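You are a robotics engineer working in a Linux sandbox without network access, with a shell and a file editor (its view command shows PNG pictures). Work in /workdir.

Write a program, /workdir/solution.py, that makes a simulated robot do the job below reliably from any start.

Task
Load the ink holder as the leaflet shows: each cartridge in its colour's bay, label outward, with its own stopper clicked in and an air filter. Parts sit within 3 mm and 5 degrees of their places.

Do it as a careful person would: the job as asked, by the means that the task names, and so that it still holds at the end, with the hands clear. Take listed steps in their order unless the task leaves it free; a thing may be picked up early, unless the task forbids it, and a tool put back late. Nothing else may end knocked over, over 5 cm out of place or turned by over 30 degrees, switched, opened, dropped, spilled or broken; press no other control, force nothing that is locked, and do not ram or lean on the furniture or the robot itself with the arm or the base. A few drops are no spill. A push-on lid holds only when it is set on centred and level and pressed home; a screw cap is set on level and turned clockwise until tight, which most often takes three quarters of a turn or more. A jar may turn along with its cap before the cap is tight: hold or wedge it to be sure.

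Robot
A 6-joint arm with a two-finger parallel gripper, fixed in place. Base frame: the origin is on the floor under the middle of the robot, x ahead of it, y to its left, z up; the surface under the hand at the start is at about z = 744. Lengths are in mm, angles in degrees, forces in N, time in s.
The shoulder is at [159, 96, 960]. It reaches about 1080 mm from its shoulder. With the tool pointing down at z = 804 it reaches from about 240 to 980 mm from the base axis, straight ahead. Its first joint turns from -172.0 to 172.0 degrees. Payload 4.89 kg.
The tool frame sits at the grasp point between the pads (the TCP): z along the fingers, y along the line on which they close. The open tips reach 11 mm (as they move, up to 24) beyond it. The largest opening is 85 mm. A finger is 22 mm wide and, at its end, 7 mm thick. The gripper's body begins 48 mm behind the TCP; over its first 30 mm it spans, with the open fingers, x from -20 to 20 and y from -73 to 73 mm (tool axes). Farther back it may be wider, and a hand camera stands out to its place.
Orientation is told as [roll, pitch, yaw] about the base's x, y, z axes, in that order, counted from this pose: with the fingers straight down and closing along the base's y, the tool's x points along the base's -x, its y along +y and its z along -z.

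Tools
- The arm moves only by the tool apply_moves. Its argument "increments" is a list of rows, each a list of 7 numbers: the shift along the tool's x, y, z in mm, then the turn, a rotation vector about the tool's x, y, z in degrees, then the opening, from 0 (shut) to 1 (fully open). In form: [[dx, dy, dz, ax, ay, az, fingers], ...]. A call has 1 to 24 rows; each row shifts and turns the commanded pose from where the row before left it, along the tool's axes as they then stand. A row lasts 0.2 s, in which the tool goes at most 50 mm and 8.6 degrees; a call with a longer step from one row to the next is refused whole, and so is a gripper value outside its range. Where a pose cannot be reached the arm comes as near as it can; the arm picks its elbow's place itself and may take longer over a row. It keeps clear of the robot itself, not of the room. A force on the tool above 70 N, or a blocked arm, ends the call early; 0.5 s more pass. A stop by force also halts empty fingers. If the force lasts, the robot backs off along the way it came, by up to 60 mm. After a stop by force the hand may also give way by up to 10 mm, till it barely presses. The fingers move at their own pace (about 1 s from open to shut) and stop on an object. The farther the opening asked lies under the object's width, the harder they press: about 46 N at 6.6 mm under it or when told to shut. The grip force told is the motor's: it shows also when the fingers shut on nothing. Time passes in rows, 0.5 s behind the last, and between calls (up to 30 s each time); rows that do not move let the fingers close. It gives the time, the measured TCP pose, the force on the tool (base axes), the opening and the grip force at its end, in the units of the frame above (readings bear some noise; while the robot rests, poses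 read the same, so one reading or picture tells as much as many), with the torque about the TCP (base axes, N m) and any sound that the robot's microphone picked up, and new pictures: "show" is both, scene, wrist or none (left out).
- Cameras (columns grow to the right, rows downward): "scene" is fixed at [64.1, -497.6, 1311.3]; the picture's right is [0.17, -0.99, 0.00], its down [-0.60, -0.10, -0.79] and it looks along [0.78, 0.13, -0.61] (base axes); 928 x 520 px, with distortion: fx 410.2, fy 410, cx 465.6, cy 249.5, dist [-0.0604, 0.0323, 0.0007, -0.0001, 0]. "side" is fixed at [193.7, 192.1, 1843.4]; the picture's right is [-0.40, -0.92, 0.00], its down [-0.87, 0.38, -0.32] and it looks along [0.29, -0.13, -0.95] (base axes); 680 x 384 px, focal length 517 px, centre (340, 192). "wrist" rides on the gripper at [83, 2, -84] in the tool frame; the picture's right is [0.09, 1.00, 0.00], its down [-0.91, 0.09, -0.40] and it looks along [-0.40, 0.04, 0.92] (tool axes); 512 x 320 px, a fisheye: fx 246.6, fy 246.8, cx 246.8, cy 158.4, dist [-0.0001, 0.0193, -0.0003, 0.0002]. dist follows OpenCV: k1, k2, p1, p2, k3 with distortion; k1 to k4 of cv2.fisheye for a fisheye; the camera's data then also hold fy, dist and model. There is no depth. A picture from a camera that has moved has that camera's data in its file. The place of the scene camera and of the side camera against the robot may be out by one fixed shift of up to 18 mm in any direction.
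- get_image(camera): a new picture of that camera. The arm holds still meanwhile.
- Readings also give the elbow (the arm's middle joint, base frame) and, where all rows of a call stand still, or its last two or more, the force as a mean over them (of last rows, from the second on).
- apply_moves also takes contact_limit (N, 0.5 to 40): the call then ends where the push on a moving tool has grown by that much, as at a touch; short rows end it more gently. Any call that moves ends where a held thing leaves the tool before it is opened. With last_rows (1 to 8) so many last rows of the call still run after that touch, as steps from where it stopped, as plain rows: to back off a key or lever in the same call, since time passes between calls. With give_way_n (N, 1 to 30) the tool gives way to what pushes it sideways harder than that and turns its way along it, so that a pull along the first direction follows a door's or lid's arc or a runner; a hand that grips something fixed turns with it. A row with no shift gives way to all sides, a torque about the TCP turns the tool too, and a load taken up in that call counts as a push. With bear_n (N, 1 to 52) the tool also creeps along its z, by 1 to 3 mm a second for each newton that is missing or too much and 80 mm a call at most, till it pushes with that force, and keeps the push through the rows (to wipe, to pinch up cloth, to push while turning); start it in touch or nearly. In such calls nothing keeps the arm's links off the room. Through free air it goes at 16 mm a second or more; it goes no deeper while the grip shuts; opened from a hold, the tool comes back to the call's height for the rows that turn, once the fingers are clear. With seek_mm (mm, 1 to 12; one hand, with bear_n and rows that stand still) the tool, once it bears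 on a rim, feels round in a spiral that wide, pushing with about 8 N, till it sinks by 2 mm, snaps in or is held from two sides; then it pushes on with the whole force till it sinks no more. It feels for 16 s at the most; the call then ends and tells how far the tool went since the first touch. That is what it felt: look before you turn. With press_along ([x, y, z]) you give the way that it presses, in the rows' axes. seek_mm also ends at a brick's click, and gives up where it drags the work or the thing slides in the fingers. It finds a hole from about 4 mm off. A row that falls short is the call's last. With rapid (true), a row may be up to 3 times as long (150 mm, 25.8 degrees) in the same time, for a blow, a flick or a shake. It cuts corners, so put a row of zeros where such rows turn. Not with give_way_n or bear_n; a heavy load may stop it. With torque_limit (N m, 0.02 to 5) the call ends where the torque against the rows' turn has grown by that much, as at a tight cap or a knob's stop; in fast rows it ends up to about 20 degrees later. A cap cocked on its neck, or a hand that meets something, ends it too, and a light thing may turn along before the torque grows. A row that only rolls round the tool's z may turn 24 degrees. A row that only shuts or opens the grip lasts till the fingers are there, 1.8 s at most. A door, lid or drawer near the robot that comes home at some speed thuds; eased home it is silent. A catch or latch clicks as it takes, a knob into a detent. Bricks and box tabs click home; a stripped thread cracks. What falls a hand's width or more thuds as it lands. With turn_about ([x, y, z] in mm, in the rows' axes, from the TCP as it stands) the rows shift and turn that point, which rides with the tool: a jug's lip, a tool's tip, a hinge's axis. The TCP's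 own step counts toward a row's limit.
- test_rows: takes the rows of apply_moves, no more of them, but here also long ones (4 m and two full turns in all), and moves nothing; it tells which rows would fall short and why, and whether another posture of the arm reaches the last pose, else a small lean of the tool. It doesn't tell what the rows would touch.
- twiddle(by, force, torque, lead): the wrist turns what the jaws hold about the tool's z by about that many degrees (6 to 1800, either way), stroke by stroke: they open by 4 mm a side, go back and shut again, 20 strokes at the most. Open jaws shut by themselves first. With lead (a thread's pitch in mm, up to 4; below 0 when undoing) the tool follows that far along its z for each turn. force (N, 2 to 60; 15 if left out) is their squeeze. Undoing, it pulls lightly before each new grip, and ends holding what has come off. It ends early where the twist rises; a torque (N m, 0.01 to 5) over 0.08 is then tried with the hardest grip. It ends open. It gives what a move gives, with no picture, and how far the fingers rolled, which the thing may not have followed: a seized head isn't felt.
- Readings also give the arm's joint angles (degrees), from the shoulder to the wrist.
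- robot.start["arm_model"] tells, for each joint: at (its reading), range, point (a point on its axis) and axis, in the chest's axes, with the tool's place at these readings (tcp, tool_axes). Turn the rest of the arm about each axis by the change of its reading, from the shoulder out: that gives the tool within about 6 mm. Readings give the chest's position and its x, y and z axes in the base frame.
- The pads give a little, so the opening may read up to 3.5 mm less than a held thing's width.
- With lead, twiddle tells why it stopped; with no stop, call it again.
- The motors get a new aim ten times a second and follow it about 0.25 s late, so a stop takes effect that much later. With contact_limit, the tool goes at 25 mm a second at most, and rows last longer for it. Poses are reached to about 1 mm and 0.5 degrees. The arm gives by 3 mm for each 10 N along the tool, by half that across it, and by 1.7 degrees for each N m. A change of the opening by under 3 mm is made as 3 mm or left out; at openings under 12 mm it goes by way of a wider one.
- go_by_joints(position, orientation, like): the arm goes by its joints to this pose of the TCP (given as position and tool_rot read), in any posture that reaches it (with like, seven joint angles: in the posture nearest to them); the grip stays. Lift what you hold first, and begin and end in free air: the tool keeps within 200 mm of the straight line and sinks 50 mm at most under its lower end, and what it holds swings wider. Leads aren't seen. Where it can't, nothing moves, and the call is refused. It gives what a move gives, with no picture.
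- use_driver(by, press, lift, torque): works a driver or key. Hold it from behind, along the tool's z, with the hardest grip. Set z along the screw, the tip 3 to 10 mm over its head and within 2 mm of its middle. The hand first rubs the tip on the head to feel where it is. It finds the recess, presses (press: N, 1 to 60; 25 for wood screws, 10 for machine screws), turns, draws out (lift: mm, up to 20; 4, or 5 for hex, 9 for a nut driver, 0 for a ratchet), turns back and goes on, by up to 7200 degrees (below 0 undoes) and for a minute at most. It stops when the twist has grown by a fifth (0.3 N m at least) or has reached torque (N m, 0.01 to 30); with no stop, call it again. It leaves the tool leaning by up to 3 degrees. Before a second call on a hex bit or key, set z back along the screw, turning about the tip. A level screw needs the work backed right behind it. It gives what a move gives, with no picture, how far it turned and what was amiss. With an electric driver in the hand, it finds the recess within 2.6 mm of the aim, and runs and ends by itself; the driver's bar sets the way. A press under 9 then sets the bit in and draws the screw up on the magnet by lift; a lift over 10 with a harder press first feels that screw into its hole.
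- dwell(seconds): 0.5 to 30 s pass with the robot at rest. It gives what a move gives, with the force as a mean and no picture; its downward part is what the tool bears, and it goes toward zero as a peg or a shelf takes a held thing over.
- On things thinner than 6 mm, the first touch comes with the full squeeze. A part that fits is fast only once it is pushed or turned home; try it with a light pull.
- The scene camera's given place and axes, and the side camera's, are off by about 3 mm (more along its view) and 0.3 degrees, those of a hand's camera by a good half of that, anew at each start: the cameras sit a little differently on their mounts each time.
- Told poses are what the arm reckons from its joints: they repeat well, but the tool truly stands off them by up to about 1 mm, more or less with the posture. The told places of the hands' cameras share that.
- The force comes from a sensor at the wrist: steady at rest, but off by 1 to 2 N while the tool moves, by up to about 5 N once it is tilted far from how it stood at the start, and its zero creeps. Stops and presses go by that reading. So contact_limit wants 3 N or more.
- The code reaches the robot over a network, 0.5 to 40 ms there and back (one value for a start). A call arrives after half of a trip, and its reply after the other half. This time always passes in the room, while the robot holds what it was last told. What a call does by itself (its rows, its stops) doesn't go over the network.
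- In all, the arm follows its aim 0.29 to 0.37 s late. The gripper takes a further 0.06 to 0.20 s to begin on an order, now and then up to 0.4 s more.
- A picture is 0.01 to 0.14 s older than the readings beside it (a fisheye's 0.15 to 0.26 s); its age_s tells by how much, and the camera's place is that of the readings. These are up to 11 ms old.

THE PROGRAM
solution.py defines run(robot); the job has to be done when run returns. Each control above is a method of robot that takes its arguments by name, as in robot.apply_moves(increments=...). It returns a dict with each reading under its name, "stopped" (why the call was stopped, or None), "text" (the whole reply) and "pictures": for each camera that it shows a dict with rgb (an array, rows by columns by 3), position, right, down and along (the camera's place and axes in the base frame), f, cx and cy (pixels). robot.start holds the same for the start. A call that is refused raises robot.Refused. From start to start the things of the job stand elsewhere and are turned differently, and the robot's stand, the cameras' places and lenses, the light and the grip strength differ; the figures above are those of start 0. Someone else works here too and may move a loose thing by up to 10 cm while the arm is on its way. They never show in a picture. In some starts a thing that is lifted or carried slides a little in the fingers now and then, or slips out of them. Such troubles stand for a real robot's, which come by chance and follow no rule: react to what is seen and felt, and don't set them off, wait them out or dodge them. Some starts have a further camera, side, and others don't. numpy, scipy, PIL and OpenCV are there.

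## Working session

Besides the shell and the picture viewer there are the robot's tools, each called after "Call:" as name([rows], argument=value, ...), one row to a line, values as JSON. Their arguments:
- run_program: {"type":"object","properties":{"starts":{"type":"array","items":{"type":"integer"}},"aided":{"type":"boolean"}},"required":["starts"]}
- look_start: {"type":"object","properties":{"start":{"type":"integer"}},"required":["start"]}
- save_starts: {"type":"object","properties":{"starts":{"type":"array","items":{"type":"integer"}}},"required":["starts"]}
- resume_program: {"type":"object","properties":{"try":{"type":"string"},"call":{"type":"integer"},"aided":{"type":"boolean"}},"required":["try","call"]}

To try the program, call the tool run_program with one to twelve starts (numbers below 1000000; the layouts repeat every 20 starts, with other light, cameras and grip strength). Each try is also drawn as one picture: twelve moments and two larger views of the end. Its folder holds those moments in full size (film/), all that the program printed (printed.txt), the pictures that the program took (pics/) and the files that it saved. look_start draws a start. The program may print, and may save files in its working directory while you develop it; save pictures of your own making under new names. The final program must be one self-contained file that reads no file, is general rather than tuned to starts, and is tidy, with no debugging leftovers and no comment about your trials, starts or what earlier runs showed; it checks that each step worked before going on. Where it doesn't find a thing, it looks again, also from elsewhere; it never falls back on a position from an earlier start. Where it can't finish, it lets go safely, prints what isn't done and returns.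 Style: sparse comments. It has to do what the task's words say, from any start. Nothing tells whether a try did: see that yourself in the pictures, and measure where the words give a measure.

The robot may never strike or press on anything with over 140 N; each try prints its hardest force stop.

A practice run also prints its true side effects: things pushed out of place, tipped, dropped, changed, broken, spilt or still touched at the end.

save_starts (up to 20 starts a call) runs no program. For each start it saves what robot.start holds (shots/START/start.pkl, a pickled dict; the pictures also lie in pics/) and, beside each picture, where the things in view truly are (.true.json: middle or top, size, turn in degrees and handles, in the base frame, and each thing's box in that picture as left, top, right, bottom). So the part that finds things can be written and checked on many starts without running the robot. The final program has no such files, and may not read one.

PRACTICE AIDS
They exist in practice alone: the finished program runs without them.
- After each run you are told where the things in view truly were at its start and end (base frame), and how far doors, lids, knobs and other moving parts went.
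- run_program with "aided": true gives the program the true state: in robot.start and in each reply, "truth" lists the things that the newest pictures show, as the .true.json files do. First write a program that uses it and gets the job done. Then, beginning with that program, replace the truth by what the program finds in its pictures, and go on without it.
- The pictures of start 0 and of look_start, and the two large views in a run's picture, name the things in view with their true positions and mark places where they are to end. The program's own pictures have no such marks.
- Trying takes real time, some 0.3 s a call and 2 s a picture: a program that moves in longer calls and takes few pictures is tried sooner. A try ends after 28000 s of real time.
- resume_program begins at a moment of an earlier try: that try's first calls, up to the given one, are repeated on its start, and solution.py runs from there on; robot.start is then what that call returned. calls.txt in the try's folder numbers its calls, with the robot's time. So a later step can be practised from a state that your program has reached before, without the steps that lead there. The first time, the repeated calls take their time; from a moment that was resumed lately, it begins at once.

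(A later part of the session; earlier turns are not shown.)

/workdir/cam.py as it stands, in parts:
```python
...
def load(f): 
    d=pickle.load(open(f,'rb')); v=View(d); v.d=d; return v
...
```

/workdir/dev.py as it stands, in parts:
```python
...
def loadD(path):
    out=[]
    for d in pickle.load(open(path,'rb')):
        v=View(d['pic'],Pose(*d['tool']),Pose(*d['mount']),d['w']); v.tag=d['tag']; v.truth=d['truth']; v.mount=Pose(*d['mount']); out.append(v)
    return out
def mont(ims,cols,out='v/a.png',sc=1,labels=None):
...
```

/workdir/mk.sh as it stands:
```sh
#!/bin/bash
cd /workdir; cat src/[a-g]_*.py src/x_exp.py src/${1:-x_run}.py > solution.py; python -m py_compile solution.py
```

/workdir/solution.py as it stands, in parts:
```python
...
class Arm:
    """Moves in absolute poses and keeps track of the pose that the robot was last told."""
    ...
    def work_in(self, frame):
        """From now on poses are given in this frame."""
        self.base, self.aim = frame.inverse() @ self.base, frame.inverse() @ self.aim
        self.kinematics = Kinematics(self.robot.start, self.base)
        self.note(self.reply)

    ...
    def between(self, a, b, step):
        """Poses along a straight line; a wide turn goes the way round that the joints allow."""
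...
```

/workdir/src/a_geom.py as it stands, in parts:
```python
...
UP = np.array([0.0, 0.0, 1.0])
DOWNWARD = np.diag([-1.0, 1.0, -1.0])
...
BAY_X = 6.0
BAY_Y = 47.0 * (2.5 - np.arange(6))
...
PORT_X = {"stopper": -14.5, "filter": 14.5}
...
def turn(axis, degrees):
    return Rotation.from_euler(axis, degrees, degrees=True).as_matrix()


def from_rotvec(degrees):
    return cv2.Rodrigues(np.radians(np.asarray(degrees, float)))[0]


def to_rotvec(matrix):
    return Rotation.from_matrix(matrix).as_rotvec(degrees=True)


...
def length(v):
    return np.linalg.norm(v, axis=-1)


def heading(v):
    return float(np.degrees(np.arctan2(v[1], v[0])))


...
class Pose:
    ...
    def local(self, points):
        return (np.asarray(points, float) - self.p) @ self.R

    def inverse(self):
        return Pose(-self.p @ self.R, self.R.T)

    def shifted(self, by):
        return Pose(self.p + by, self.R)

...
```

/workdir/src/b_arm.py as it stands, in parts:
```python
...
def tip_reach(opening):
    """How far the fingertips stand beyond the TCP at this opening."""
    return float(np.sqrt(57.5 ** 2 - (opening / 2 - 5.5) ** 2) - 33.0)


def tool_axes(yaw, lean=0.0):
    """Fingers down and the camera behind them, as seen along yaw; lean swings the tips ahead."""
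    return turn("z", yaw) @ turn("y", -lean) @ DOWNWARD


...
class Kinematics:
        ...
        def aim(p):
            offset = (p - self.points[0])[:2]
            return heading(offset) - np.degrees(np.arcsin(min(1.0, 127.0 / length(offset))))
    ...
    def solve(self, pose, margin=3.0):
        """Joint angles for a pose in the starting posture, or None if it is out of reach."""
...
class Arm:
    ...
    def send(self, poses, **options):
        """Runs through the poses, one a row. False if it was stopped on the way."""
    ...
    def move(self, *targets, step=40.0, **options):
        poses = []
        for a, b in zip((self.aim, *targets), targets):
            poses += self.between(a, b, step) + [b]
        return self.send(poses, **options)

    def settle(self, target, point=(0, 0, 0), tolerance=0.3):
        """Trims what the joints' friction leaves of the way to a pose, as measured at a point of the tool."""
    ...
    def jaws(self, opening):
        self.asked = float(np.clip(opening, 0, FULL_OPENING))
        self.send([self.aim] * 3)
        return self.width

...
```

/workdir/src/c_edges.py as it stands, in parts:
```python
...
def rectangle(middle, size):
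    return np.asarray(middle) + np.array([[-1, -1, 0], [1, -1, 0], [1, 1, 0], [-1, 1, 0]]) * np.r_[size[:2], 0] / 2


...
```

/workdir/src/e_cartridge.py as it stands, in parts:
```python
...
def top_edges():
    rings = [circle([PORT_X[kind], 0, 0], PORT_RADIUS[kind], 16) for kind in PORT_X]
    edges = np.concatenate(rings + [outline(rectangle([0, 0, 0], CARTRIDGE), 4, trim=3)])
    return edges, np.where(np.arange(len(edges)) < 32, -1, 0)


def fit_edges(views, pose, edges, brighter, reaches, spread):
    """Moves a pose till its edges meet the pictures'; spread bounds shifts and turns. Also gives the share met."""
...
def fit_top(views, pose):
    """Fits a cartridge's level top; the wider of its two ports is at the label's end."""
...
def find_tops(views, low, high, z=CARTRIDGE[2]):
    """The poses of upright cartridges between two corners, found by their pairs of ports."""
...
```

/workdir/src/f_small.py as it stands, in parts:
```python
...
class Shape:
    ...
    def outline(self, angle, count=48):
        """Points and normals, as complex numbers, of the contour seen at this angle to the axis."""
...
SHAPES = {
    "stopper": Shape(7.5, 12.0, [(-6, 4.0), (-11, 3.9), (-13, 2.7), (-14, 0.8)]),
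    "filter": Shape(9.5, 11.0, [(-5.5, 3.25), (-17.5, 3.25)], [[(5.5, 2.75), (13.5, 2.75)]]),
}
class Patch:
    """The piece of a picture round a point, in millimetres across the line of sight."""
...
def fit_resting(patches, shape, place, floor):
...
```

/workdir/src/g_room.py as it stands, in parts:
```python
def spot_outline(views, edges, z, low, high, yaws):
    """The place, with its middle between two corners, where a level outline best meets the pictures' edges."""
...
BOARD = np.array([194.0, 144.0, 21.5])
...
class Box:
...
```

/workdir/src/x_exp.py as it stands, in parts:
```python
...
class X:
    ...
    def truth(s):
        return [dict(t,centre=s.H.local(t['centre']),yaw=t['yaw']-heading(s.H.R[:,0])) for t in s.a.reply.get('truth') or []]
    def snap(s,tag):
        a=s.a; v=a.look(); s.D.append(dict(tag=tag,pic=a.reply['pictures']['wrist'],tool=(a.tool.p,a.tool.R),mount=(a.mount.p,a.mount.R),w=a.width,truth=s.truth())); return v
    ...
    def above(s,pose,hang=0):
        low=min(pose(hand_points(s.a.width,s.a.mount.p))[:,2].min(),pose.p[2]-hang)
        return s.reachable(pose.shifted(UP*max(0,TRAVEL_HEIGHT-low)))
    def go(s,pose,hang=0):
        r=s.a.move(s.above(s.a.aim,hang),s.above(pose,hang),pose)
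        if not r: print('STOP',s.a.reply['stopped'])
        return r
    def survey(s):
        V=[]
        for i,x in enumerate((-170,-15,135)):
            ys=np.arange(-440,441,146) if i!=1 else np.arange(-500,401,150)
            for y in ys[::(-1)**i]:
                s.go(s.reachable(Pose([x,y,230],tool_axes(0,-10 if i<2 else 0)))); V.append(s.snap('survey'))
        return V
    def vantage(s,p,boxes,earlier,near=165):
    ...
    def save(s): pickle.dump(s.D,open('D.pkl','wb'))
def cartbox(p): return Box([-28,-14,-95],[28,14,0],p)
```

View /workdir/v/a.png

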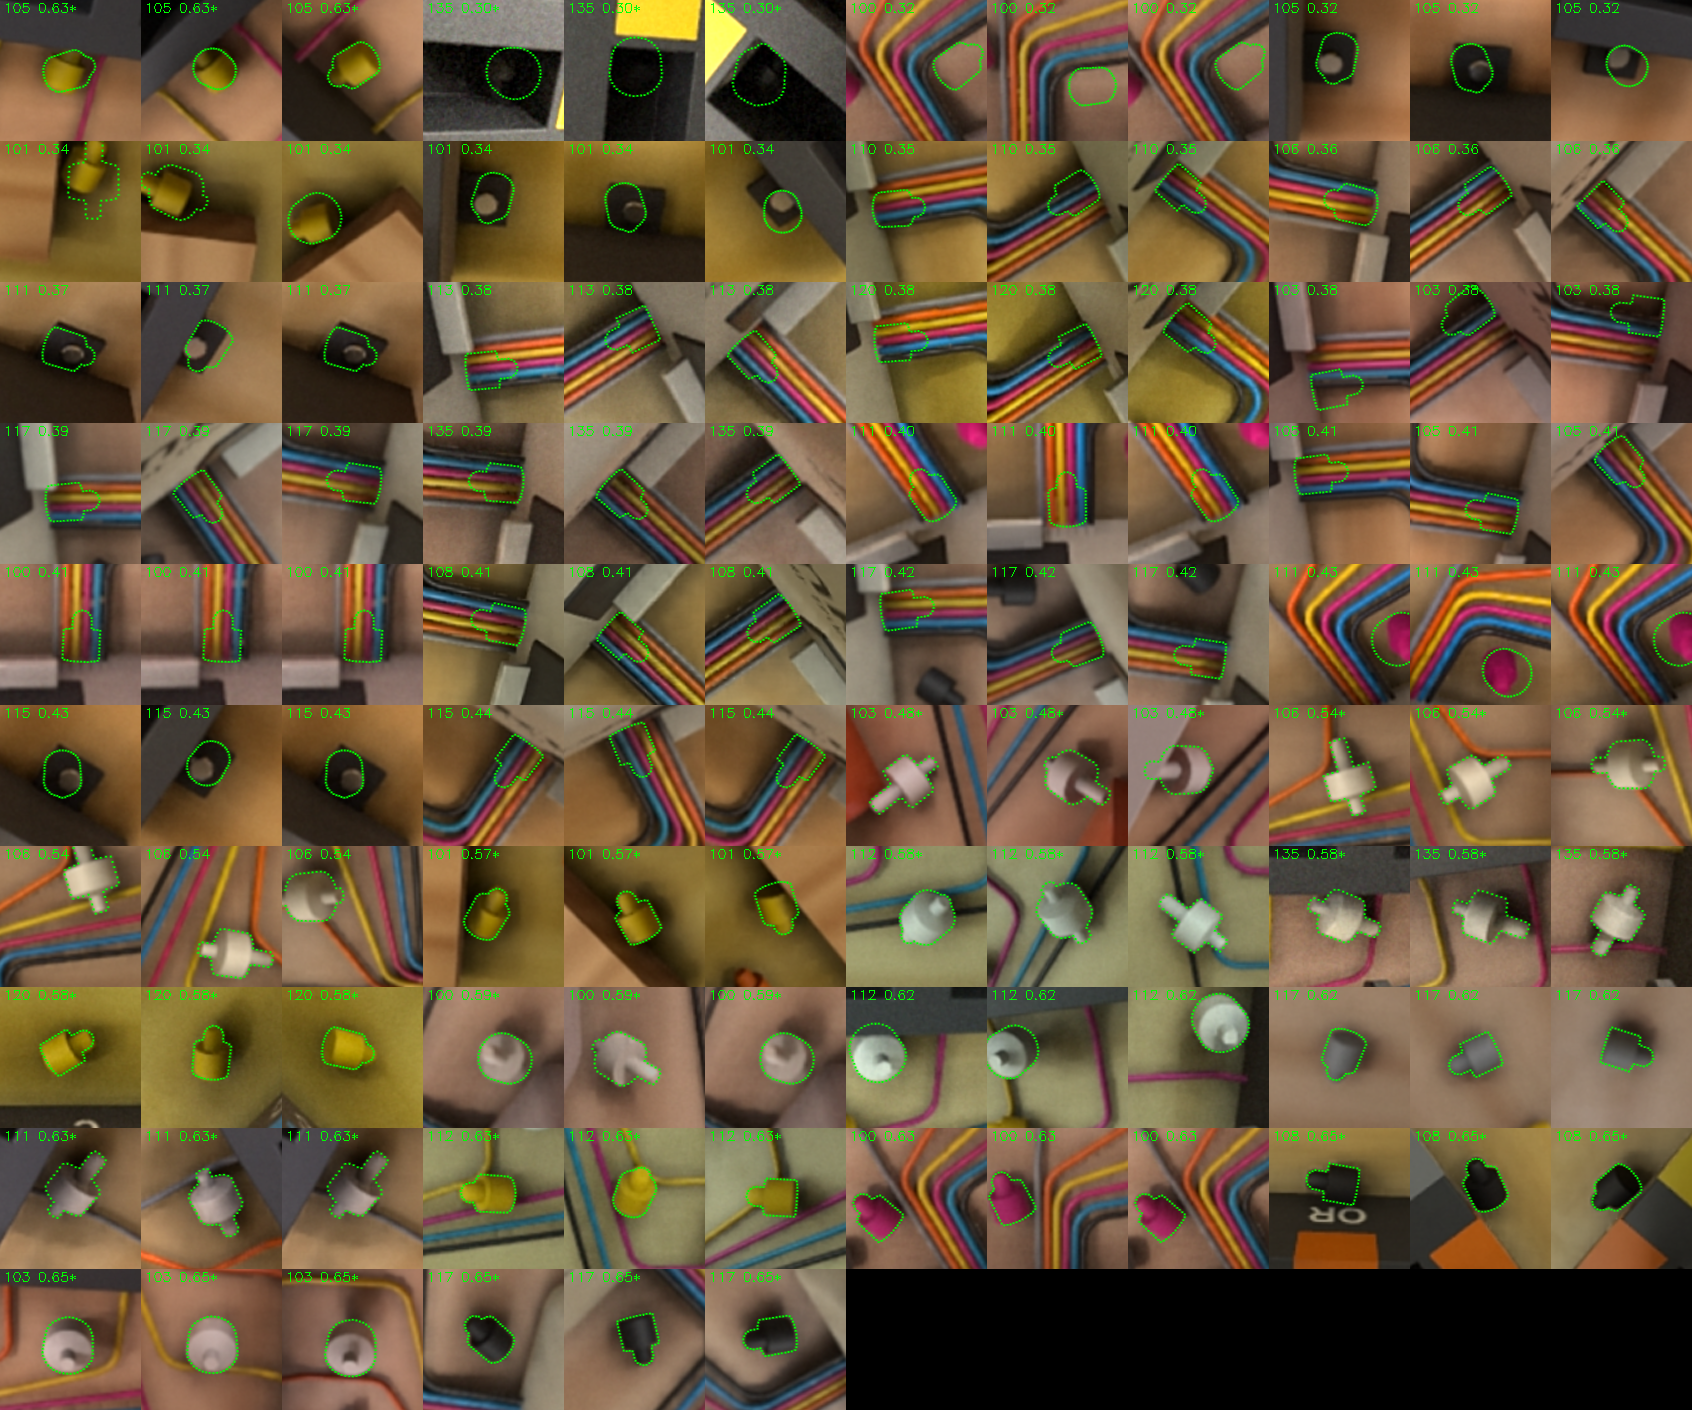

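```bash
cd /workdir && cat >> src/x_exp.py <<'E'
def rep(a,tag):
    r=a.reply; extra={k:v for k,v in r.items() if k not in ('clock','position','tool_rot','contact_force','moment','gripper_width','grip_force','joint angles','elbow','chest position','chest axes','text','pictures','truth','stopped','mean force') and 'allow' not in k}
    print(tag,a.tool.p,'F',a.force,'M',r['moment'],'w',a.width,r['stopped'] or '',extra or '')
def setup(s):
    V=s.survey(); s.V=V
    s.tops=find_tops(V,(-270,-200),(240,560))
    sc,B=spot_outline(V,outline(rectangle([0,0,0],BOARD),4),21.5,(-150,-450),(120,-180),np.arange(-90,90,2))
    sc,L=spot_outline(V,outline([[0,-200,0],[0,200,0]],4,closed=False),4,(100,120),(300,350),np.arange(-25,25,1.))
    s.boxes+=[Box([-97,-72,-21.5],[97,72,0],B),Box([0,-220,0],[20,220,310],L@Pose(R=turn('y',22)))]
def inspect(s,p,kind,floor=0):
    W=[]; boxes=s.boxes+[cartbox(q) for q in s.tops]
    for n in range(3):
        s.go(s.vantage(p,boxes,W)); W.append(s.snap(('part',len(s.D)//3,p)))
    return fit_resting([Patch(v,p) for v in W],SHAPES[kind],p,floor)
E
cp src/x_run.py src/x_close.py; cat > src/x_run.py <<'E'
def run(robot):
    s=X(robot); a=s.a
    try:
        setup(s)
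        for w in (42,39,36,33,30,26):
            a.jaws(w); P=Pose([BAY_X,BAY_Y[3],46+4-tip_reach(w)],tool_axes(90)); s.go(P); a.settle(P)
            a.move(P.shifted(-45*UP),step=3,contact_limit=6); print('w',a.width,'depth',45.7-(a.tool.p[2]-tip_reach(a.width)))
            a.move(P)
        a.jaws(85)
        T=s.truth(); done=[]
        for k,top in enumerate(list(s.tops)):
            yaw=heading(top.R[:,0])
            if abs(yaw)>150 or len(done)>=4 or top.p[1]>440: continue
            hov=Pose(top.p+45*UP,tool_axes(yaw)); s.go(hov); v=s.snap('top')
            t2,sh=fit_top([v],top); print('top',t2.p-top.p,sh)
            if sh<.6: continue
            G=t2@Pose([0,0,tip_reach(28)-30],DOWNWARD)
            a.jaws(44); a.move(G.shifted(35*UP)); a.move(G,contact_limit=6); rep(a,'at'); a.jaws(0); rep(a,'shut')
            h=a.tool.inverse()@t2; held=Pose(h.p*[1,0,1],from_rotvec([0,to_rotvec(h.R@DOWNWARD)[1],0])@DOWNWARD)
            b=len(done)+1; seat=Pose([BAY_X,BAY_Y[b],107]); over=seat.shifted(37*UP)@held.inverse()
            s.go(over,95); v=s.snap('held'); e,br=top_edges()
            f,sh=fit_edges([v],a.tool@held,e,br,(3,2,2),[3,1,3,.01,2,1]); d=(a.tool@held).inverse()@f; print('inhand',d.p,to_rotvec(d.R),sh)
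            a.settle(over,held([0,0,-95]))
            ok=a.move(a.aim.shifted(-12*UP),step=2,contact_limit=6); rep(a,'down')
            if not ok:
                a.send([a.aim]*24,bear_n=10,seek_mm=3); rep(a,'seek')
            ok=a.move(a.aim.shifted(-40*UP),step=4,contact_limit=12); rep(a,'down2'); print('foot',(a.tool@held)([0,0,-95]))
            a.jaws(34); a.move(a.aim.shifted(60*UP)); a.jaws(85)
            f,sh=fit_top([s.snap('seated')],seat); print('seated',f.p-seat.p,heading(f.R[:,0]),sh)
            s.tops[k]=f; done.append(f)
        pickle.dump(dict(H=(s.H.p,s.H.R),M=(a.mount.p,a.mount.R),tops=[(t.p,t.R) for t in s.tops],boxes=[(b.frame.p,b.frame.R,b.half) for b in s.boxes]),open('S.pkl','wb'))
    finally: s.save()
E
sed -i 's/^            print("   settle".*/            if _ in (0,4) or length(error)<tolerance: print("   settle",_, np.round(target(point) - self.tool(point), 2), np.round(to_rotvec(target.R @ self.tool.R.T), 2)) #DBG/' src/b_arm.py
./mk.sh
```

```text
(no output)
```

Call:
run_program(starts=[105], aided=true)

```text
start 105: the program ran to its end; ended at 340 s after 180 calls; force stops 7, the hardest at 128 N; side effects: ink orange on the floor; picture: runs/012_start105/film.png
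truly, at the start (base frame, mm): black ink cartridge middle [797.0, 172.0, 787.0], turned 127.0 degrees; air filter middle [823.0, -223.0, 755.0], turned 83.0 degrees; cyan ink cartridge middle [510.0, -52.0, 787.0], turned -16.0 degrees; air filter middle [758.0, -147.0, 755.0], turned 110.0 degrees; magenta ink cartridge middle [786.0, 265.0, 787.0], turned -72.0 degrees; air filter middle [714.0, -156.0, 755.0], turned -104.0 degrees; yellow ink cartridge middle [530.0, 171.0, 787.0], turned 105.0 degrees; air filter middle [817.0, -161.0, 755.0], turned -114.0 degrees; orange ink cartridge middle [559.0, 351.0, 787.0], turned 176.0 degrees; air filter middle [517.0, -232.0, 755.0], turned 19.0 degrees; grey ink cartridge middle [816.0, 67.0, 787.0], turned 153.0 degrees; air filter middle [689.0, -426.0, 755.0], turned -82.0 degrees; black stopper middle [648.0, -377.0, 747.0], turned -112.0 degrees; cyan stopper middle [520.0, -350.0, 747.0], turned -56.0 degrees; magenta stopper middle [591.0, -12.0, 747.0], turned -140.0 degrees; yellow stopper middle [720.0, 24.0, 747.0], turned 92.0 degrees
truly, at the end (base frame, mm): black ink cartridge middle [666.0, -7.0, 799.0], turned -88.0 degrees; air filter middle [823.0, -223.0, 755.0], turned 83.0 degrees; cyan ink cartridge middle [510.0, -52.0, 787.0], turned -16.0 degrees; air filter middle [758.0, -147.0, 755.0], turned 110.0 degrees; magenta ink cartridge middle [665.0, 40.0, 799.0], turned -87.0 degrees; air filter middle [714.0, -156.0, 755.0], turned -104.0 degrees; yellow ink cartridge middle [530.0, 171.0, 787.0], turned 105.0 degrees; air filter middle [817.0, -161.0, 755.0], turned -114.0 degrees; orange ink cartridge middle [23.0, 352.0, 28.0], turned 171.0 degrees; air filter middle [517.0, -232.0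, 755.0], turned 19.0 degrees; grey ink cartridge middle [663.0, 87.0, 799.0], turned -88.0 degrees; air filter middle [689.0, -426.0, 755.0], turned -82.0 degrees; black stopper middle [648.0, -377.0, 747.0], turned -112.0 degrees; cyan stopper middle [520.0, -350.0, 747.0], turned -56.0 degrees; magenta stopper middle [591.0, -12.0, 747.0], turned -140.0 degrees; yellow stopper middle [720.0, 24.0, 747.0], turned 92.0 degrees
.49  23.43 126.09] F [-0.2   0.01 -0.1 ] M [0.0, -0.04, 0.02] w 27.9  {'stops so far': '7, the hardest at 128 N'}
down2 [  6.49  23.33 101.19] F [0.51 0.28 0.7 ] M [-0.05, 0.04, 0.02] w 27.9 stopped in row 10: the force on the tool changed by as much as was asked; the commanded pose now lies on the row's line, as far along as the tool got {'stops so far': '7, the hardest at 128 N', 'stopped in row 10': "the force on the tool changed by as much as was asked; the commanded pose now lies on the row's line, as far along as the tool got"}
foot [ 6.51 23.49 12.2 ]
seated [ 0.55  0.11 -0.  ] 0.04113491508546544 1.0
top [ 0.19  0.34 -0.  ] 1.0
at [143.58 150.24  88.89] F [ 0.59 -0.22  0.7 ] M [0.04, 0.09, 0.01] w 44.1  {'stops so far': '7, the hardest at 128 N'}
shut [143.58 150.14  88.99] F [ 0.45 -0.13  0.67] M [0.02, 0.04, 0.0] w 27.9  {'stops so far': '7, the hardest at 128 N'}
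inhand [-0.04 -0.01 -0.3 ] [-0.   -0.34  0.41] 1.0
   settle 0 [-0.04 -0.07  0.8 ] [-0.1   0.1   0.37]
down [  6.12 -23.49 125.49] F [-0.3   0.01 -0.6 ] M [0.0, -0.04, 0.01] w 27.9  {'stops so far': '7, the hardest at 128 N'}
down2 [  6.5  -23.9  100.99] F [0.22 0.49 1.5 ] M [0.03, 0.03, -0.01] w 27.9 stopped in row 10: the force on the tool changed by as much as was asked; the commanded pose now lies on the row's line, as far along as the tool got {'stops so far': '7, the hardest at 128 N', 'stopped in row 10': "the force on the tool changed by as much as was asked; the commanded pose now lies on the row's line, as far along as the tool got"}
foot [  6.53 -23.59  12.  ]
seated [-0.4   0.13 -0.  ] -0.4357198161865009 1.0
top [-0.05  0.1  -0.  ] 1.0
at [-88.98 338.26  88.39] F [0.5  0.08 0.6 ] M [-0.01, 0.07, 0.01] w 44.1  {'stops so far': '7, the hardest at 128 N'}
shut [-88.98 338.26  88.59] F [0.34 0.1  0.93] M [-0.01, 0.03, 0.01] w 27.9  {'stops so far': '7, the hardest at 128 N'}
STOP stopped in row 17: the held thing left the tool; the commanded pose is now the measured one
inhand [-0.19  0.11 -0.24] [-0.   -0.12 -0.1 ] 0.08108108108108109
   settle 0 [  14.68  -66.77 -117.4 ] [-0.09  0.11 15.27]
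   settle 4 [   0.06   -0.87 -117.8 ] [-0.09  0.11 15.27]
down [  6.53 -70.64 243.29] F [0.6  0.08 0.5 ] M [0.0, 0.1, -0.01] w 0.0  {'stops so far': '7, the hardest at 128 N'}
down2 [  6.33 -70.63 203.59] F [-0.01 -0.2   0.8 ] M [0.03, 0.0, 0.01] w 0.0  {'stops so far': '7, the hardest at 128 N'}
foot [  6.21 -70.44 115.  ]
seated [-2.1   0.39 -0.  ] -0.3850395776270909 0.1891891891891892
```

```bash
cd /workdir && cut -c1-170 runs/012_start105/printed.txt | head -32; grep -n -i "stop" runs/012_start105/calls.txt | cut -c1-260; tail -22 runs/012_start105/calls.txt | cut -c1-220
```

```text
STOP stopped in row 20: the force on the tool passed its limit at 124 N (the readings are from after the stop); the commanded pose is now the measured one
   settle 0 [ -5.17   1.28 -34.66] [ 0.2  -0.3  -0.23]
   settle 4 [  0.01   0.68 -36.66] [ 0.3  -0.6  -0.23]
w 42.8 depth 5.56627077795202
STOP stopped in row 12: the force on the tool passed its limit at 96 N (the readings are from after the stop); the commanded pose is now the measured one
   settle 0 [ -0.03  -0.31 -35.76] [ 0.1  -0.6  -0.23]
   settle 2 [ -0.02  -0.12 -35.86] [ 0.1  -0.7  -0.23]
w 38.4 depth 5.55239879178302
STOP stopped in row 12: the force on the tool passed its limit at 110 N (the readings are from after the stop); the commanded pose is now the measured one
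   settle 0 [  0.2    0.38 -35.92] [ 0.1  -0.2   0.17]
   settle 4 [ -0.71   0.01 -36.22] [ 0.2  -0.5   0.17]
w 35.5 depth 5.888286562256312
   settle 0 [-1.12 -0.07 -9.43] [ 0.1   1.1  -0.23]
   settle 4 [-0.52 -0.1  -9.13] [ 0.1   0.3  -0.23]
w 28.3 depth 33.85397644338335
STOP stopped in row 12: the force on the tool passed its limit at 86 N (the readings are from after the stop); the commanded pose is now the measured one
   settle 0 [ 0.1   0.48 -9.3 ] [-0.   -0.3   0.17]
   settle 4 [ 0.2   0.48 -9.7 ] [-0.2  -1.1   0.16]
w 28.9 depth 33.60751590569891
STOP stopped in row 3: the held thing left the tool; the commanded pose is now the measured one
   settle 0 [ -0.76  -1.19 -88.9 ] [ 0.1   0.2  -0.23]
   settle 4 [ -0.23  -0.51 -89.1 ] [-0.    0.1  -0.23]
w 25.6 depth 34.04305643601636
top [ 0.14  0.34 -0.  ] 0.972972972972973
at [157.71  44.93  88.79] F [0.  0.1 0.9] M [-0.03, -0.01, 0.0] w 44.8  {'stops so far': '7, the hardest at 128 N'}
shut [157.71  44.93  88.89] F [-0.18  0.4   0.88] M [-0.04, -0.01, 0.0] w 27.9  {'stops so far': '7, the hardest at 128 N'}
inhand [ 0.02 -0.15 -0.48] [-0.   -0.51  0.19] 0.9302325581395349
   settle 0 [-0.25 -0.32  0.8 ] [ 0.1   0.1  -0.33]
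   settle 4 [0.17 0.17 0.7 ] [ 0.1   0.1  -0.33]
down [  6.07  70.68 124.99] F [ 0.2   0.09 -0.7 ] M [0.0, -0.06, 0.0] w 27.9  {'stops so far': '7, the hardest at 128 N'}
down2 [  7.36  70.33 100.79] F [-0.4   0.02  0.3 ] M [0.07, 0.04, 0.0] w 27.9 stopped in row 10: the force on the tool changed by as much as was asked; the commanded pose
foot [ 7.17 70.33 11.9 ]
159 300.6 s apply_moves
160 302.7 s apply_moves
161 303.7 s apply_moves
162 307.8 s apply_moves
163 308.9 s apply_moves
164 311.0 s apply_moves
165 312.0 s apply_moves
166 314.3 s apply_moves
167 316.4 s apply_moves
168 320.2 s apply_moves
169 321.2 s apply_moves
170 322.7 s apply_moves
171 324.2 s apply_moves
172 325.6 s apply_moves
173 327.1 s apply_moves
174 328.6 s apply_moves
175 330.8 s apply_moves
176 333.9 s apply_moves
177 335.7 s apply_moves
178 337.0 s apply_moves
179 339.1 s apply_moves
180 340.1 s apply_moves
```

View /workdir/runs/012_start105/film.png

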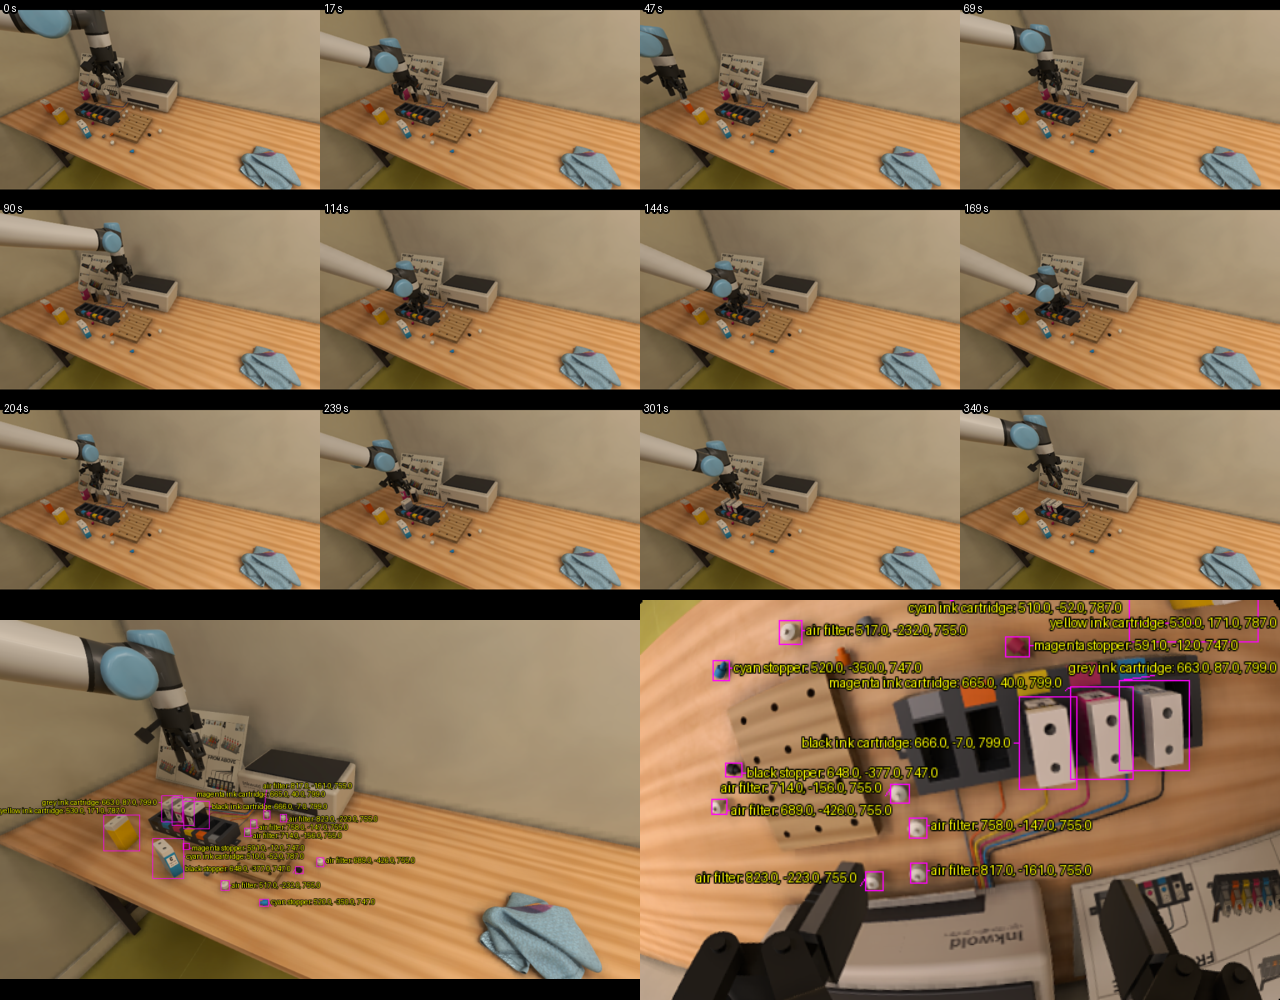

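```bash
cd /workdir && cp runs/012_start105/S.pkl data/S105.pkl && cat >> src/x_exp.py <<'E'
def resume(robot,d):
    s=X.__new__(X); s.D=[]
    robot.start.setdefault('arm_model',d['model']); robot.start['pictures']={'wrist':robot.get_image(camera='wrist')['pictures']['wrist']}
    s.a=Arm(robot); s.H=Pose(*d['H']); s.a.work_in(s.H); s.a.mount=Pose(*d['M']); s.tops=[Pose(*t) for t in d['tops']]
    s.boxes=[Box(-np.array(h),h,Pose(p,R)) for p,R,h in d['boxes']]; return s
E
cat > emb.py <<'E'
import pickle,sys,numpy as np
def L(x): return x.tolist() if isinstance(x,np.ndarray) else [L(i) for i in x] if isinstance(x,(list,tuple)) else {k:L(v) for k,v in x.items()} if isinstance(x,dict) else x
d=pickle.load(open(sys.argv[1],'rb')); d.setdefault('model',pickle.load(open('shots/5/start.pkl','rb'))['arm_model'])
open('solution.py','a').write('\nSTATE=%r\n'%L(d))
E
cat > src/x_run.py <<'E'
def run(robot):
    s=resume(robot,STATE); a=s.a; rep(a,'start'); a.asked=0
    over=Pose([6,-70.5,138],tool_axes(0))
    T=[a.aim,s.above(a.aim,95),s.above(over,95)]; P=[]
    for p,q in zip(T,T[1:]): P+=a.between(p,q,40)+[q]
    print(len(P))
    for k in range(0,len(P),3):
        ok=a.send(P[k:k+3],show='scene'); print(k,a.tool.p,a.width,a.reply['stopped'],[t['centre'] for t in s.truth() if 'orange' in t['name']])
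        if not ok: break
E
./mk.sh; python emb.py data/S105.pkl; sed -n 162,170p runs/012_start105/calls.txt
```

```text
162 307.8 s apply_moves
163 308.9 s apply_moves
164 311.0 s apply_moves
165 312.0 s apply_moves
166 314.3 s apply_moves
167 316.4 s apply_moves
168 320.2 s apply_moves
169 321.2 s apply_moves
170 322.7 s apply_moves
```

Call:
resume_program(try="012_start105", call=167, aided=true)

```text
start 105: the program ran to its end; ended at 323 s after 6 calls; force stops 7, the hardest at 128 N; side effects: none; picture: runs/013_start105/film.png
truly, at the start (base frame, mm): black ink cartridge middle [797.0, 172.0, 787.0], turned 127.0 degrees; air filter middle [823.0, -223.0, 755.0], turned 83.0 degrees; cyan ink cartridge middle [510.0, -52.0, 787.0], turned -16.0 degrees; air filter middle [758.0, -147.0, 755.0], turned 110.0 degrees; magenta ink cartridge middle [786.0, 265.0, 787.0], turned -72.0 degrees; air filter middle [714.0, -156.0, 755.0], turned -104.0 degrees; yellow ink cartridge middle [530.0, 171.0, 787.0], turned 105.0 degrees; air filter middle [817.0, -161.0, 755.0], turned -114.0 degrees; orange ink cartridge middle [559.0, 351.0, 787.0], turned 176.0 degrees; air filter middle [517.0, -232.0, 755.0], turned 19.0 degrees; grey ink cartridge middle [816.0, 67.0, 787.0], turned 153.0 degrees; air filter middle [689.0, -426.0, 755.0], turned -82.0 degrees; black stopper middle [648.0, -377.0, 747.0], turned -112.0 degrees; cyan stopper middle [520.0, -350.0, 747.0], turned -56.0 degrees; magenta stopper middle [591.0, -12.0, 747.0], turned -140.0 degrees; yellow stopper middle [720.0, 24.0, 747.0], turned 92.0 degrees
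truly, at the end (base frame, mm): black ink cartridge middle [666.0, -7.0, 799.0], turned -88.0 degrees; air filter middle [823.0, -223.0, 755.0], turned 83.0 degrees; cyan ink cartridge middle [510.0, -52.0, 787.0], turned -16.0 degrees; air filter middle [758.0, -147.0, 755.0], turned 110.0 degrees; magenta ink cartridge middle [665.0, 40.0, 799.0], turned -88.0 degrees; air filter middle [714.0, -156.0, 755.0], turned -104.0 degrees; yellow ink cartridge middle [530.0, 171.0, 787.0], turned 105.0 degrees; air filter middle [817.0, -161.0, 755.0], turned -114.0 degrees; orange ink cartridge middle [478.0, 16.0, 755.0], turned -75.0 degrees; air filter middle [517.0, -232.0, 755.0], turned 19.0 degrees; grey ink cartridge middle [664.0, 86.0, 799.0], turned -88.0 degrees; air filter middle [689.0, -426.0, 755.0], turned -82.0 degrees; black stopper middle [648.0, -377.0, 747.0], turned -112.0 degrees; cyan stopper middle [520.0, -350.0, 747.0], turned -56.0 degrees; magenta stopper middle [591.0, -12.0, 747.0], turned -140.0 degrees; yellow stopper middle [720.0, 24.0, 747.0], turned 92.0 degrees
start [-88.67 338.55  88.69] F [0.34 0.1  0.93] M [-0.01, 0.03, 0.01] w 27.9  {'stops so far': '7, the hardest at 128 N', 'arm_model': {'at': [-37.26, 11.99, 0.0, 88.75, 100.73, 90.03, -37.29], 'range': [[-170.0, 170.0], [-95.0, 112.0], [0.0, 0.0], [2.0, 164.0], [-66.0, 273.0], [-170.0, 170.0], [-175.0, 175.0]], 'point': [[60.0, 0.0, 0.0], [143.6, 109.8, 0.0], [143.6, 109.8, 0.0], [134.5, -47.9, 415.7], [441.0, -281.0, 342.7], [517.9, -180.0, 342.7], [597.5, -240.5, 242.7]], 'axis': [[0.0, 0.0, 1.0], [0.6054, 0.7959, 0.0], [0.0, 0.0, 0.0], [0.6054, 0.7959, 0.0], [-0.6054, -0.7959, 0.0], [-0.7959, 0.6054, 0.0], [-0.0003, -0.0004, -1.0]], 'slides': [False, False, False, False,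 False, False, False], 'tcp': [597.4, -240.6, 100.7], 'tool_axes': [[-1.0, -0.0006, 0.0003], [-0.0006, 1.0, -0.0004], [-0.0003, -0.0004, -1.0]]}}
19
0 [-89.79 337.99 188.29] 27.9 None [array([-90.49, 338.12, 124.39])]
3 [-88.57 338.55 254.89] 27.9 None [array([-89.49, 338.08, 191.39])]
6 [-64.34 235.56 254.79] 27.9 None [array([-65.36, 235.1 , 191.39])]
9 [-41.88 133.74 255.89] 27.9 None [array([-42.2 , 133.15, 191.39])]
12 [-17.31  31.84 254.99] 0.0 stopped in row 3: the held thing left the tool; the commanded pose is now the measured one [array([-181.05,    7.31,   18.39])]
```

```bash
cd /workdir
cat > src/x_run.py <<'E'
def carry(s,over):
    a=s.a; r=a.move(s.above(a.aim),s.above(over),over,step=25)
    if not r: print(a.reply['stopped'])
    return r
def run(robot):
    s=resume(robot,STATE); a=s.a; a.jaws(85); s.snap('x')
    try:
        seated=[t for t in s.tops if t.p[2]>100][:3]
        for n,(kind,xy) in enumerate([('filter',(517,-232)),('filter',(689,-426)),('stopper',(520,-350)),('stopper',(648,-377))]):
            sh=SHAPES[kind]; p=s.H.local([*xy,0]); p[2]=12
            sc,m,ax=inspect(s,p,kind); print(kind,sc,m,ax)
            if sc<.5: continue
            w=2*sh.radius; tip=tip_reach(w)
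            if kind=='filter': R=tool_axes(0); h=np.array([0,0,tip-3.5]); Ri=R
            else: R=tool_axes(heading(-ax),20); h=np.array([-6,0,tip-.7]); Ri=tool_axes(180+(35 if n==2 else -35),-70)
            G=Pose(m-R@h,R); print('ik',a.kinematics.solve(G))
            if a.kinematics.solve(G) is None: continue
            s.go(G.shifted(40*UP)); a.jaws(w+10); a.move(G.shifted(20*UP)); a.move(G,step=4,contact_limit=6); rep(a,'at'); a.jaws(0); rep(a,'shut')
            h=a.tool.local(m)*[1,0,1]; print('h',h)
            top=seated[n%2]; port=top([PORT_X[kind],0,0])
            over=Pose(port+(sh.tip+4)*UP-Ri@h,Ri); print('ik',a.kinematics.solve(over))
            if not carry(s,over.shifted(20*UP)): a.jaws(85); continue
            v=s.snap(('held',kind,h)); a.move(over,contact_limit=6); a.settle(over,h); v=s.snap(('over',kind,h,port))
            ok=a.move(a.aim.shifted(-(sh.tip-sh.half+6)*UP),step=1.5,contact_limit=5); rep(a,'down'); print('  gap',a.tool(h)-port-sh.half*UP)
            for f in (10,20,30):
                ok=a.move(a.aim.shifted(-10*UP),step=1,contact_limit=f); rep(a,'push%d'%f); print('  gap',a.tool(h)-port-sh.half*UP)
            v=s.snap(('in',kind,h,port))
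            a.jaws(w+7); a.move(a.aim.shifted(50*UP)); s.go(Pose(port+70*UP,tool_axes(0))); a.jaws(85); s.snap(('done',kind,h,port))
            print([(t['name'],t['centre']-port,t['tilt']) for t in s.truth() if length(t['centre']-port)<20])
            a.jaws(0); a.move(Pose(port+(tip_reach(0)+sh.rings[:,0].max()+sh.half+12)*UP,tool_axes(0)))
            a.move(a.aim.shifted(-16*UP),step=1.5,contact_limit=5); rep(a,'touch'); print('  top',a.tool.p[2]-tip_reach(0)-port[2])
            a.send([a.aim]*8,bear_n=50); rep(a,'bear'); a.move(Pose(port+(tip_reach(0)+sh.rings[:,0].max()+sh.half+5)*UP,tool_axes(0)))
            a.move(a.aim.shifted(-16*UP),step=1.5,contact_limit=5); print('  top',a.tool.p[2]-tip_reach(0)-port[2])
            a.move(a.aim.shifted(50*UP)); a.jaws(85)
    finally: s.save()
E
python - <<'E'
s=open('/workdir/src/x_exp.py').read()
s=s.replace("and 'allow' not in k}","and 'allow' not in k and 'stop' not in k and 'arm_' not in k}").replace("r['stopped'] or ''","(r['stopped'] or '')[:40]")
open('/workdir/src/x_exp.py','w').write(s)
E
./mk.sh; python emb.py data/S105.pkl
```

```text
(no output)
```

Call:
resume_program(try="012_start105", call=160, aided=true)

```text
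start 105: the program ran to its end; ended at 564 s after 124 calls; force stops 7, the hardest at 128 N; side effects: none; picture: runs/014_start105/film.png
truly, at the start (base frame, mm): black ink cartridge middle [797.0, 172.0, 787.0], turned 127.0 degrees; air filter middle [823.0, -223.0, 755.0], turned 83.0 degrees; cyan ink cartridge middle [510.0, -52.0, 787.0], turned -16.0 degrees; air filter middle [758.0, -147.0, 755.0], turned 110.0 degrees; magenta ink cartridge middle [786.0, 265.0, 787.0], turned -72.0 degrees; air filter middle [714.0, -156.0, 755.0], turned -104.0 degrees; yellow ink cartridge middle [530.0, 171.0, 787.0], turned 105.0 degrees; air filter middle [817.0, -161.0, 755.0], turned -114.0 degrees; orange ink cartridge middle [559.0, 351.0, 787.0], turned 176.0 degrees; air filter middle [517.0, -232.0, 755.0], turned 19.0 degrees; grey ink cartridge middle [816.0, 67.0, 787.0], turned 153.0 degrees; air filter middle [689.0, -426.0, 755.0], turned -82.0 degrees; black stopper middle [648.0, -377.0, 747.0], turned -112.0 degrees; cyan stopper middle [520.0, -350.0, 747.0], turned -56.0 degrees; magenta stopper middle [591.0, -12.0, 747.0], turned -140.0 degrees; yellow stopper middle [720.0, 24.0, 747.0], turned 92.0 degrees
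truly, at the end (base frame, mm): black ink cartridge middle [666.0, -7.0, 799.0], turned -88.0 degrees; air filter middle [823.0, -223.0, 755.0], turned 83.0 degrees; cyan ink cartridge middle [510.0, -52.0, 787.0], turned -16.0 degrees; air filter middle [758.0, -147.0, 755.0], turned 110.0 degrees; magenta ink cartridge middle [665.0, 40.0, 799.0], turned -88.0 degrees; air filter middle [714.0, -156.0, 755.0], turned -104.0 degrees; yellow ink cartridge middle [530.0, 171.0, 787.0], turned 105.0 degrees; air filter middle [817.0, -161.0, 755.0], turned -114.0 degrees; orange ink cartridge middle [559.0, 351.0, 787.0], turned 176.0 degrees; air filter middle [678.0, 87.0, 849.0], turned 10.0 degrees; grey ink cartridge middle [663.0, 86.0, 799.0], turned -88.0 degrees; air filter middle [680.0, 40.0, 849.0], turned -82.0 degrees; black stopper middle [650.0, 39.0, 849.0], turned 147.0 degrees; cyan stopper middle [520.0, -350.0, 747.0], turned -56.0 degrees; magenta stopper middle [591.0, -12.0, 747.0], turned -140.0 degrees; yellow stopper middle [720.0, 24.0, 747.0], turned 92.0 degrees
F [0.51 0.28 0.8 ] M [-0.03, 0.06, 0.0] w 28.9  
shut [  12.39 -442.33   38.89] F [0.53 0.37 0.99] M [-0.02, 0.08, 0.01] w 18.8  
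h [-0.13  0.   21.37]
ik [ -8.78  24.74  98.43 123.16  90.   -10.94]
   settle 0 [ 0.15  0.43 -0.12] [-0.    0.2  -0.13]
   settle 4 [-0.57 -0.14 -0.42] [-0.    0.2  -0.13]
down [ 21.01  23.68 137.39] F [ 0.2   0.09 -0.2 ] M [-0.01, 0.02, 0.01] w 18.8 stopped in row 12: the force on the tool 
  gap [0.16 0.1  3.52]
push10 [ 21.    23.48 132.99] F [ 0.09 -0.3   1.1 ] M [0.04, 0.04, 0.01] w 18.8 stopped in row 12: the force on the tool 
  gap [ 0.12 -0.14 -0.88]
push20 [ 21.2   23.57 132.99] F [ 0.79 -0.23  1.  ] M [0.02, 0.07, 0.01] w 18.8 stopped in row 11: the force on the tool 
  gap [ 0.36 -0.05 -0.88]
push30 [ 21.8   23.55 133.09] F [-4.67  0.98 23.3 ] M [0.0, 0.27, 0.0] w 18.8  
  gap [ 0.96 -0.07 -0.78]
[('air filter', array([0.66, 0.03, 2.39]), 0)]
touch [ 20.4   23.5  148.69] F [ 0.4  -0.02  1.  ] M [0.01, 0.08, 0.02] w 0.0 stopped in row 12: the force on the tool 
  top 17.455364403599276
bear [ 21.1   23.38 148.19] F [-8.18  1.57 38.59] M [0.09, 0.3, -0.06] w 0.0  
  top 17.355364403599367
stopper 0.7149021209343734 [-151.75 -362.91    7.16] [ 0.53 -0.85 -0.06]
ik None
stopper 0.722141448671772 [ -27.99 -395.42    6.85] [-0.4  -0.91 -0.05]
ik [ -51.17   46.02   82.35  118.2    72.68 -121.04]
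at [ -33.62 -407.36   27.59] F [-0.1  0.1  1.1] M [-0.06, 0.01, 0.06] w 25.3  
shut [ -33.62 -407.36   27.59] F [-0.17  0.2   1.1 ] M [-0.08, 0.0, 0.05] w 14.4  
h [-5.35 -0.   24.  ]
ik [   5.77   45.38  126.91  237.31  125.9  -164.72]
   settle 0 [-0.43  0.01 -0.76] [-0.11  0.08  0.19]
   settle 2 [-0.21 -0.11 -0.62] [-0.17 -0.    0.19]
down [-24.98  35.33 126.09] F [ 0.39 -0.21  4.6 ] M [0.13, 0.01, 0.0] w 14.4  
  gap [-0.02 -0.18 -0.07]
push10 [-25.4   34.94 125.99] F [0.9  0.07 1.7 ] M [0.15, 0.04, -0.03] w 14.4 stopped in row 7: the force on the tool  
  gap [-0.46 -0.64 -0.13]
push20 [-25.68  35.36 125.79] F [1.01 0.36 2.5 ] M [0.15, 0.05, -0.06] w 14.4 stopped in row 10: the force on the tool 
  gap [-0.61 -0.19 -0.19]
push30 [-25.98  35.57 125.19] F [ 0.38 -0.41 31.1 ] M [-0.32, -0.3, -0.04] w 14.4  
  gap [-0.74 -0.18 -0.39]
[('black stopper', array([-1.36,  0.23,  2.39]), 0)]
touch [ -7.91  23.68 142.69] F [0.81 0.37 1.2 ] M [-0.05, 0.09, 0.01] w 0.0 stopped in row 12: the force on the tool 
  top 11.455301143564839
bear [ -6.92  23.54 142.09] F [-7.55  1.35 38.7 ] M [-0.06, 0.41, 0.02] w 0.0  
  top 11.755301143564907
```

```bash
cd /workdir && head -20 runs/014_start105/printed.txt | cut -c1-150; cat > t1.py <<'E'
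from dev import *
V=[v for v in loadD('runs/014_start105/D.pkl') if v.tag[0] in('held','over','in','done')]
mont([v.rgb[60:,100:400] for v in V[4:]],4,sc=1.5)
E
python t1.py
```

```text
filter 0.7221995960885309 [-151.47 -242.58   17.56] [0. 0. 1.]
ik [-42.11  24.69 121.61 146.28  90.   -44.27]
at [-151.7  -243.08   38.69] F [0.21 0.19 0.7 ] M [0.0, 0.04, -0.01] w 29.6  
shut [-151.7  -243.08   38.79] F [0.27 0.08 1.  ] M [0.01, 0.04, -0.01] w 18.8  
h [-0.23  0.   21.23]
ik [ -4.46  25.1   97.9  122.99  90.    -6.62]
   settle 0 [-0.53  0.35  0.44] [ 0.1  -0.    0.07]
   settle 4 [ 0.02 -0.87 -0.06] [ 0.1  -0.    0.07]
down [ 21.07  70.31 133.89] F [-0.  -0.1  1.1] M [0.05, 0.04, 0.01] w 18.8 stopped in row 14: the force on the tool 
  gap [0.15 0.27 0.16]
push10 [ 20.97  70.32 133.89] F [-0.1 -0.1  1.2] M [0.04, 0.04, 0.01] w 18.8 stopped in row 7: the force on the tool  
  gap [0.05 0.27 0.16]
push20 [ 20.97  70.32 133.79] F [-0.08  0.4   1.3 ] M [-0.01, 0.03, 0.0] w 18.8 stopped in row 11: the force on the tool 
  gap [0.05 0.27 0.06]
push30 [ 21.07  70.21 133.79] F [-5.31 -0.1  23.4 ] M [0.16, 0.2, 0.01] w 18.8  
  gap [0.19 0.24 0.06]
[('air filter', array([0.34, 0.69, 2.39]), 2)]
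touch [ 21.75  69.79 148.69] F [0.11 0.2  0.8 ] M [-0.04, 0.07, 0.0] w 0.0 stopped in row 12: the force on the tool 
  top 17.45529280986635
bear [ 22.06  70.08 148.09] F [-8.02  1.1  38.83] M [0.01, 0.32, 0.0] w 0.0  
```

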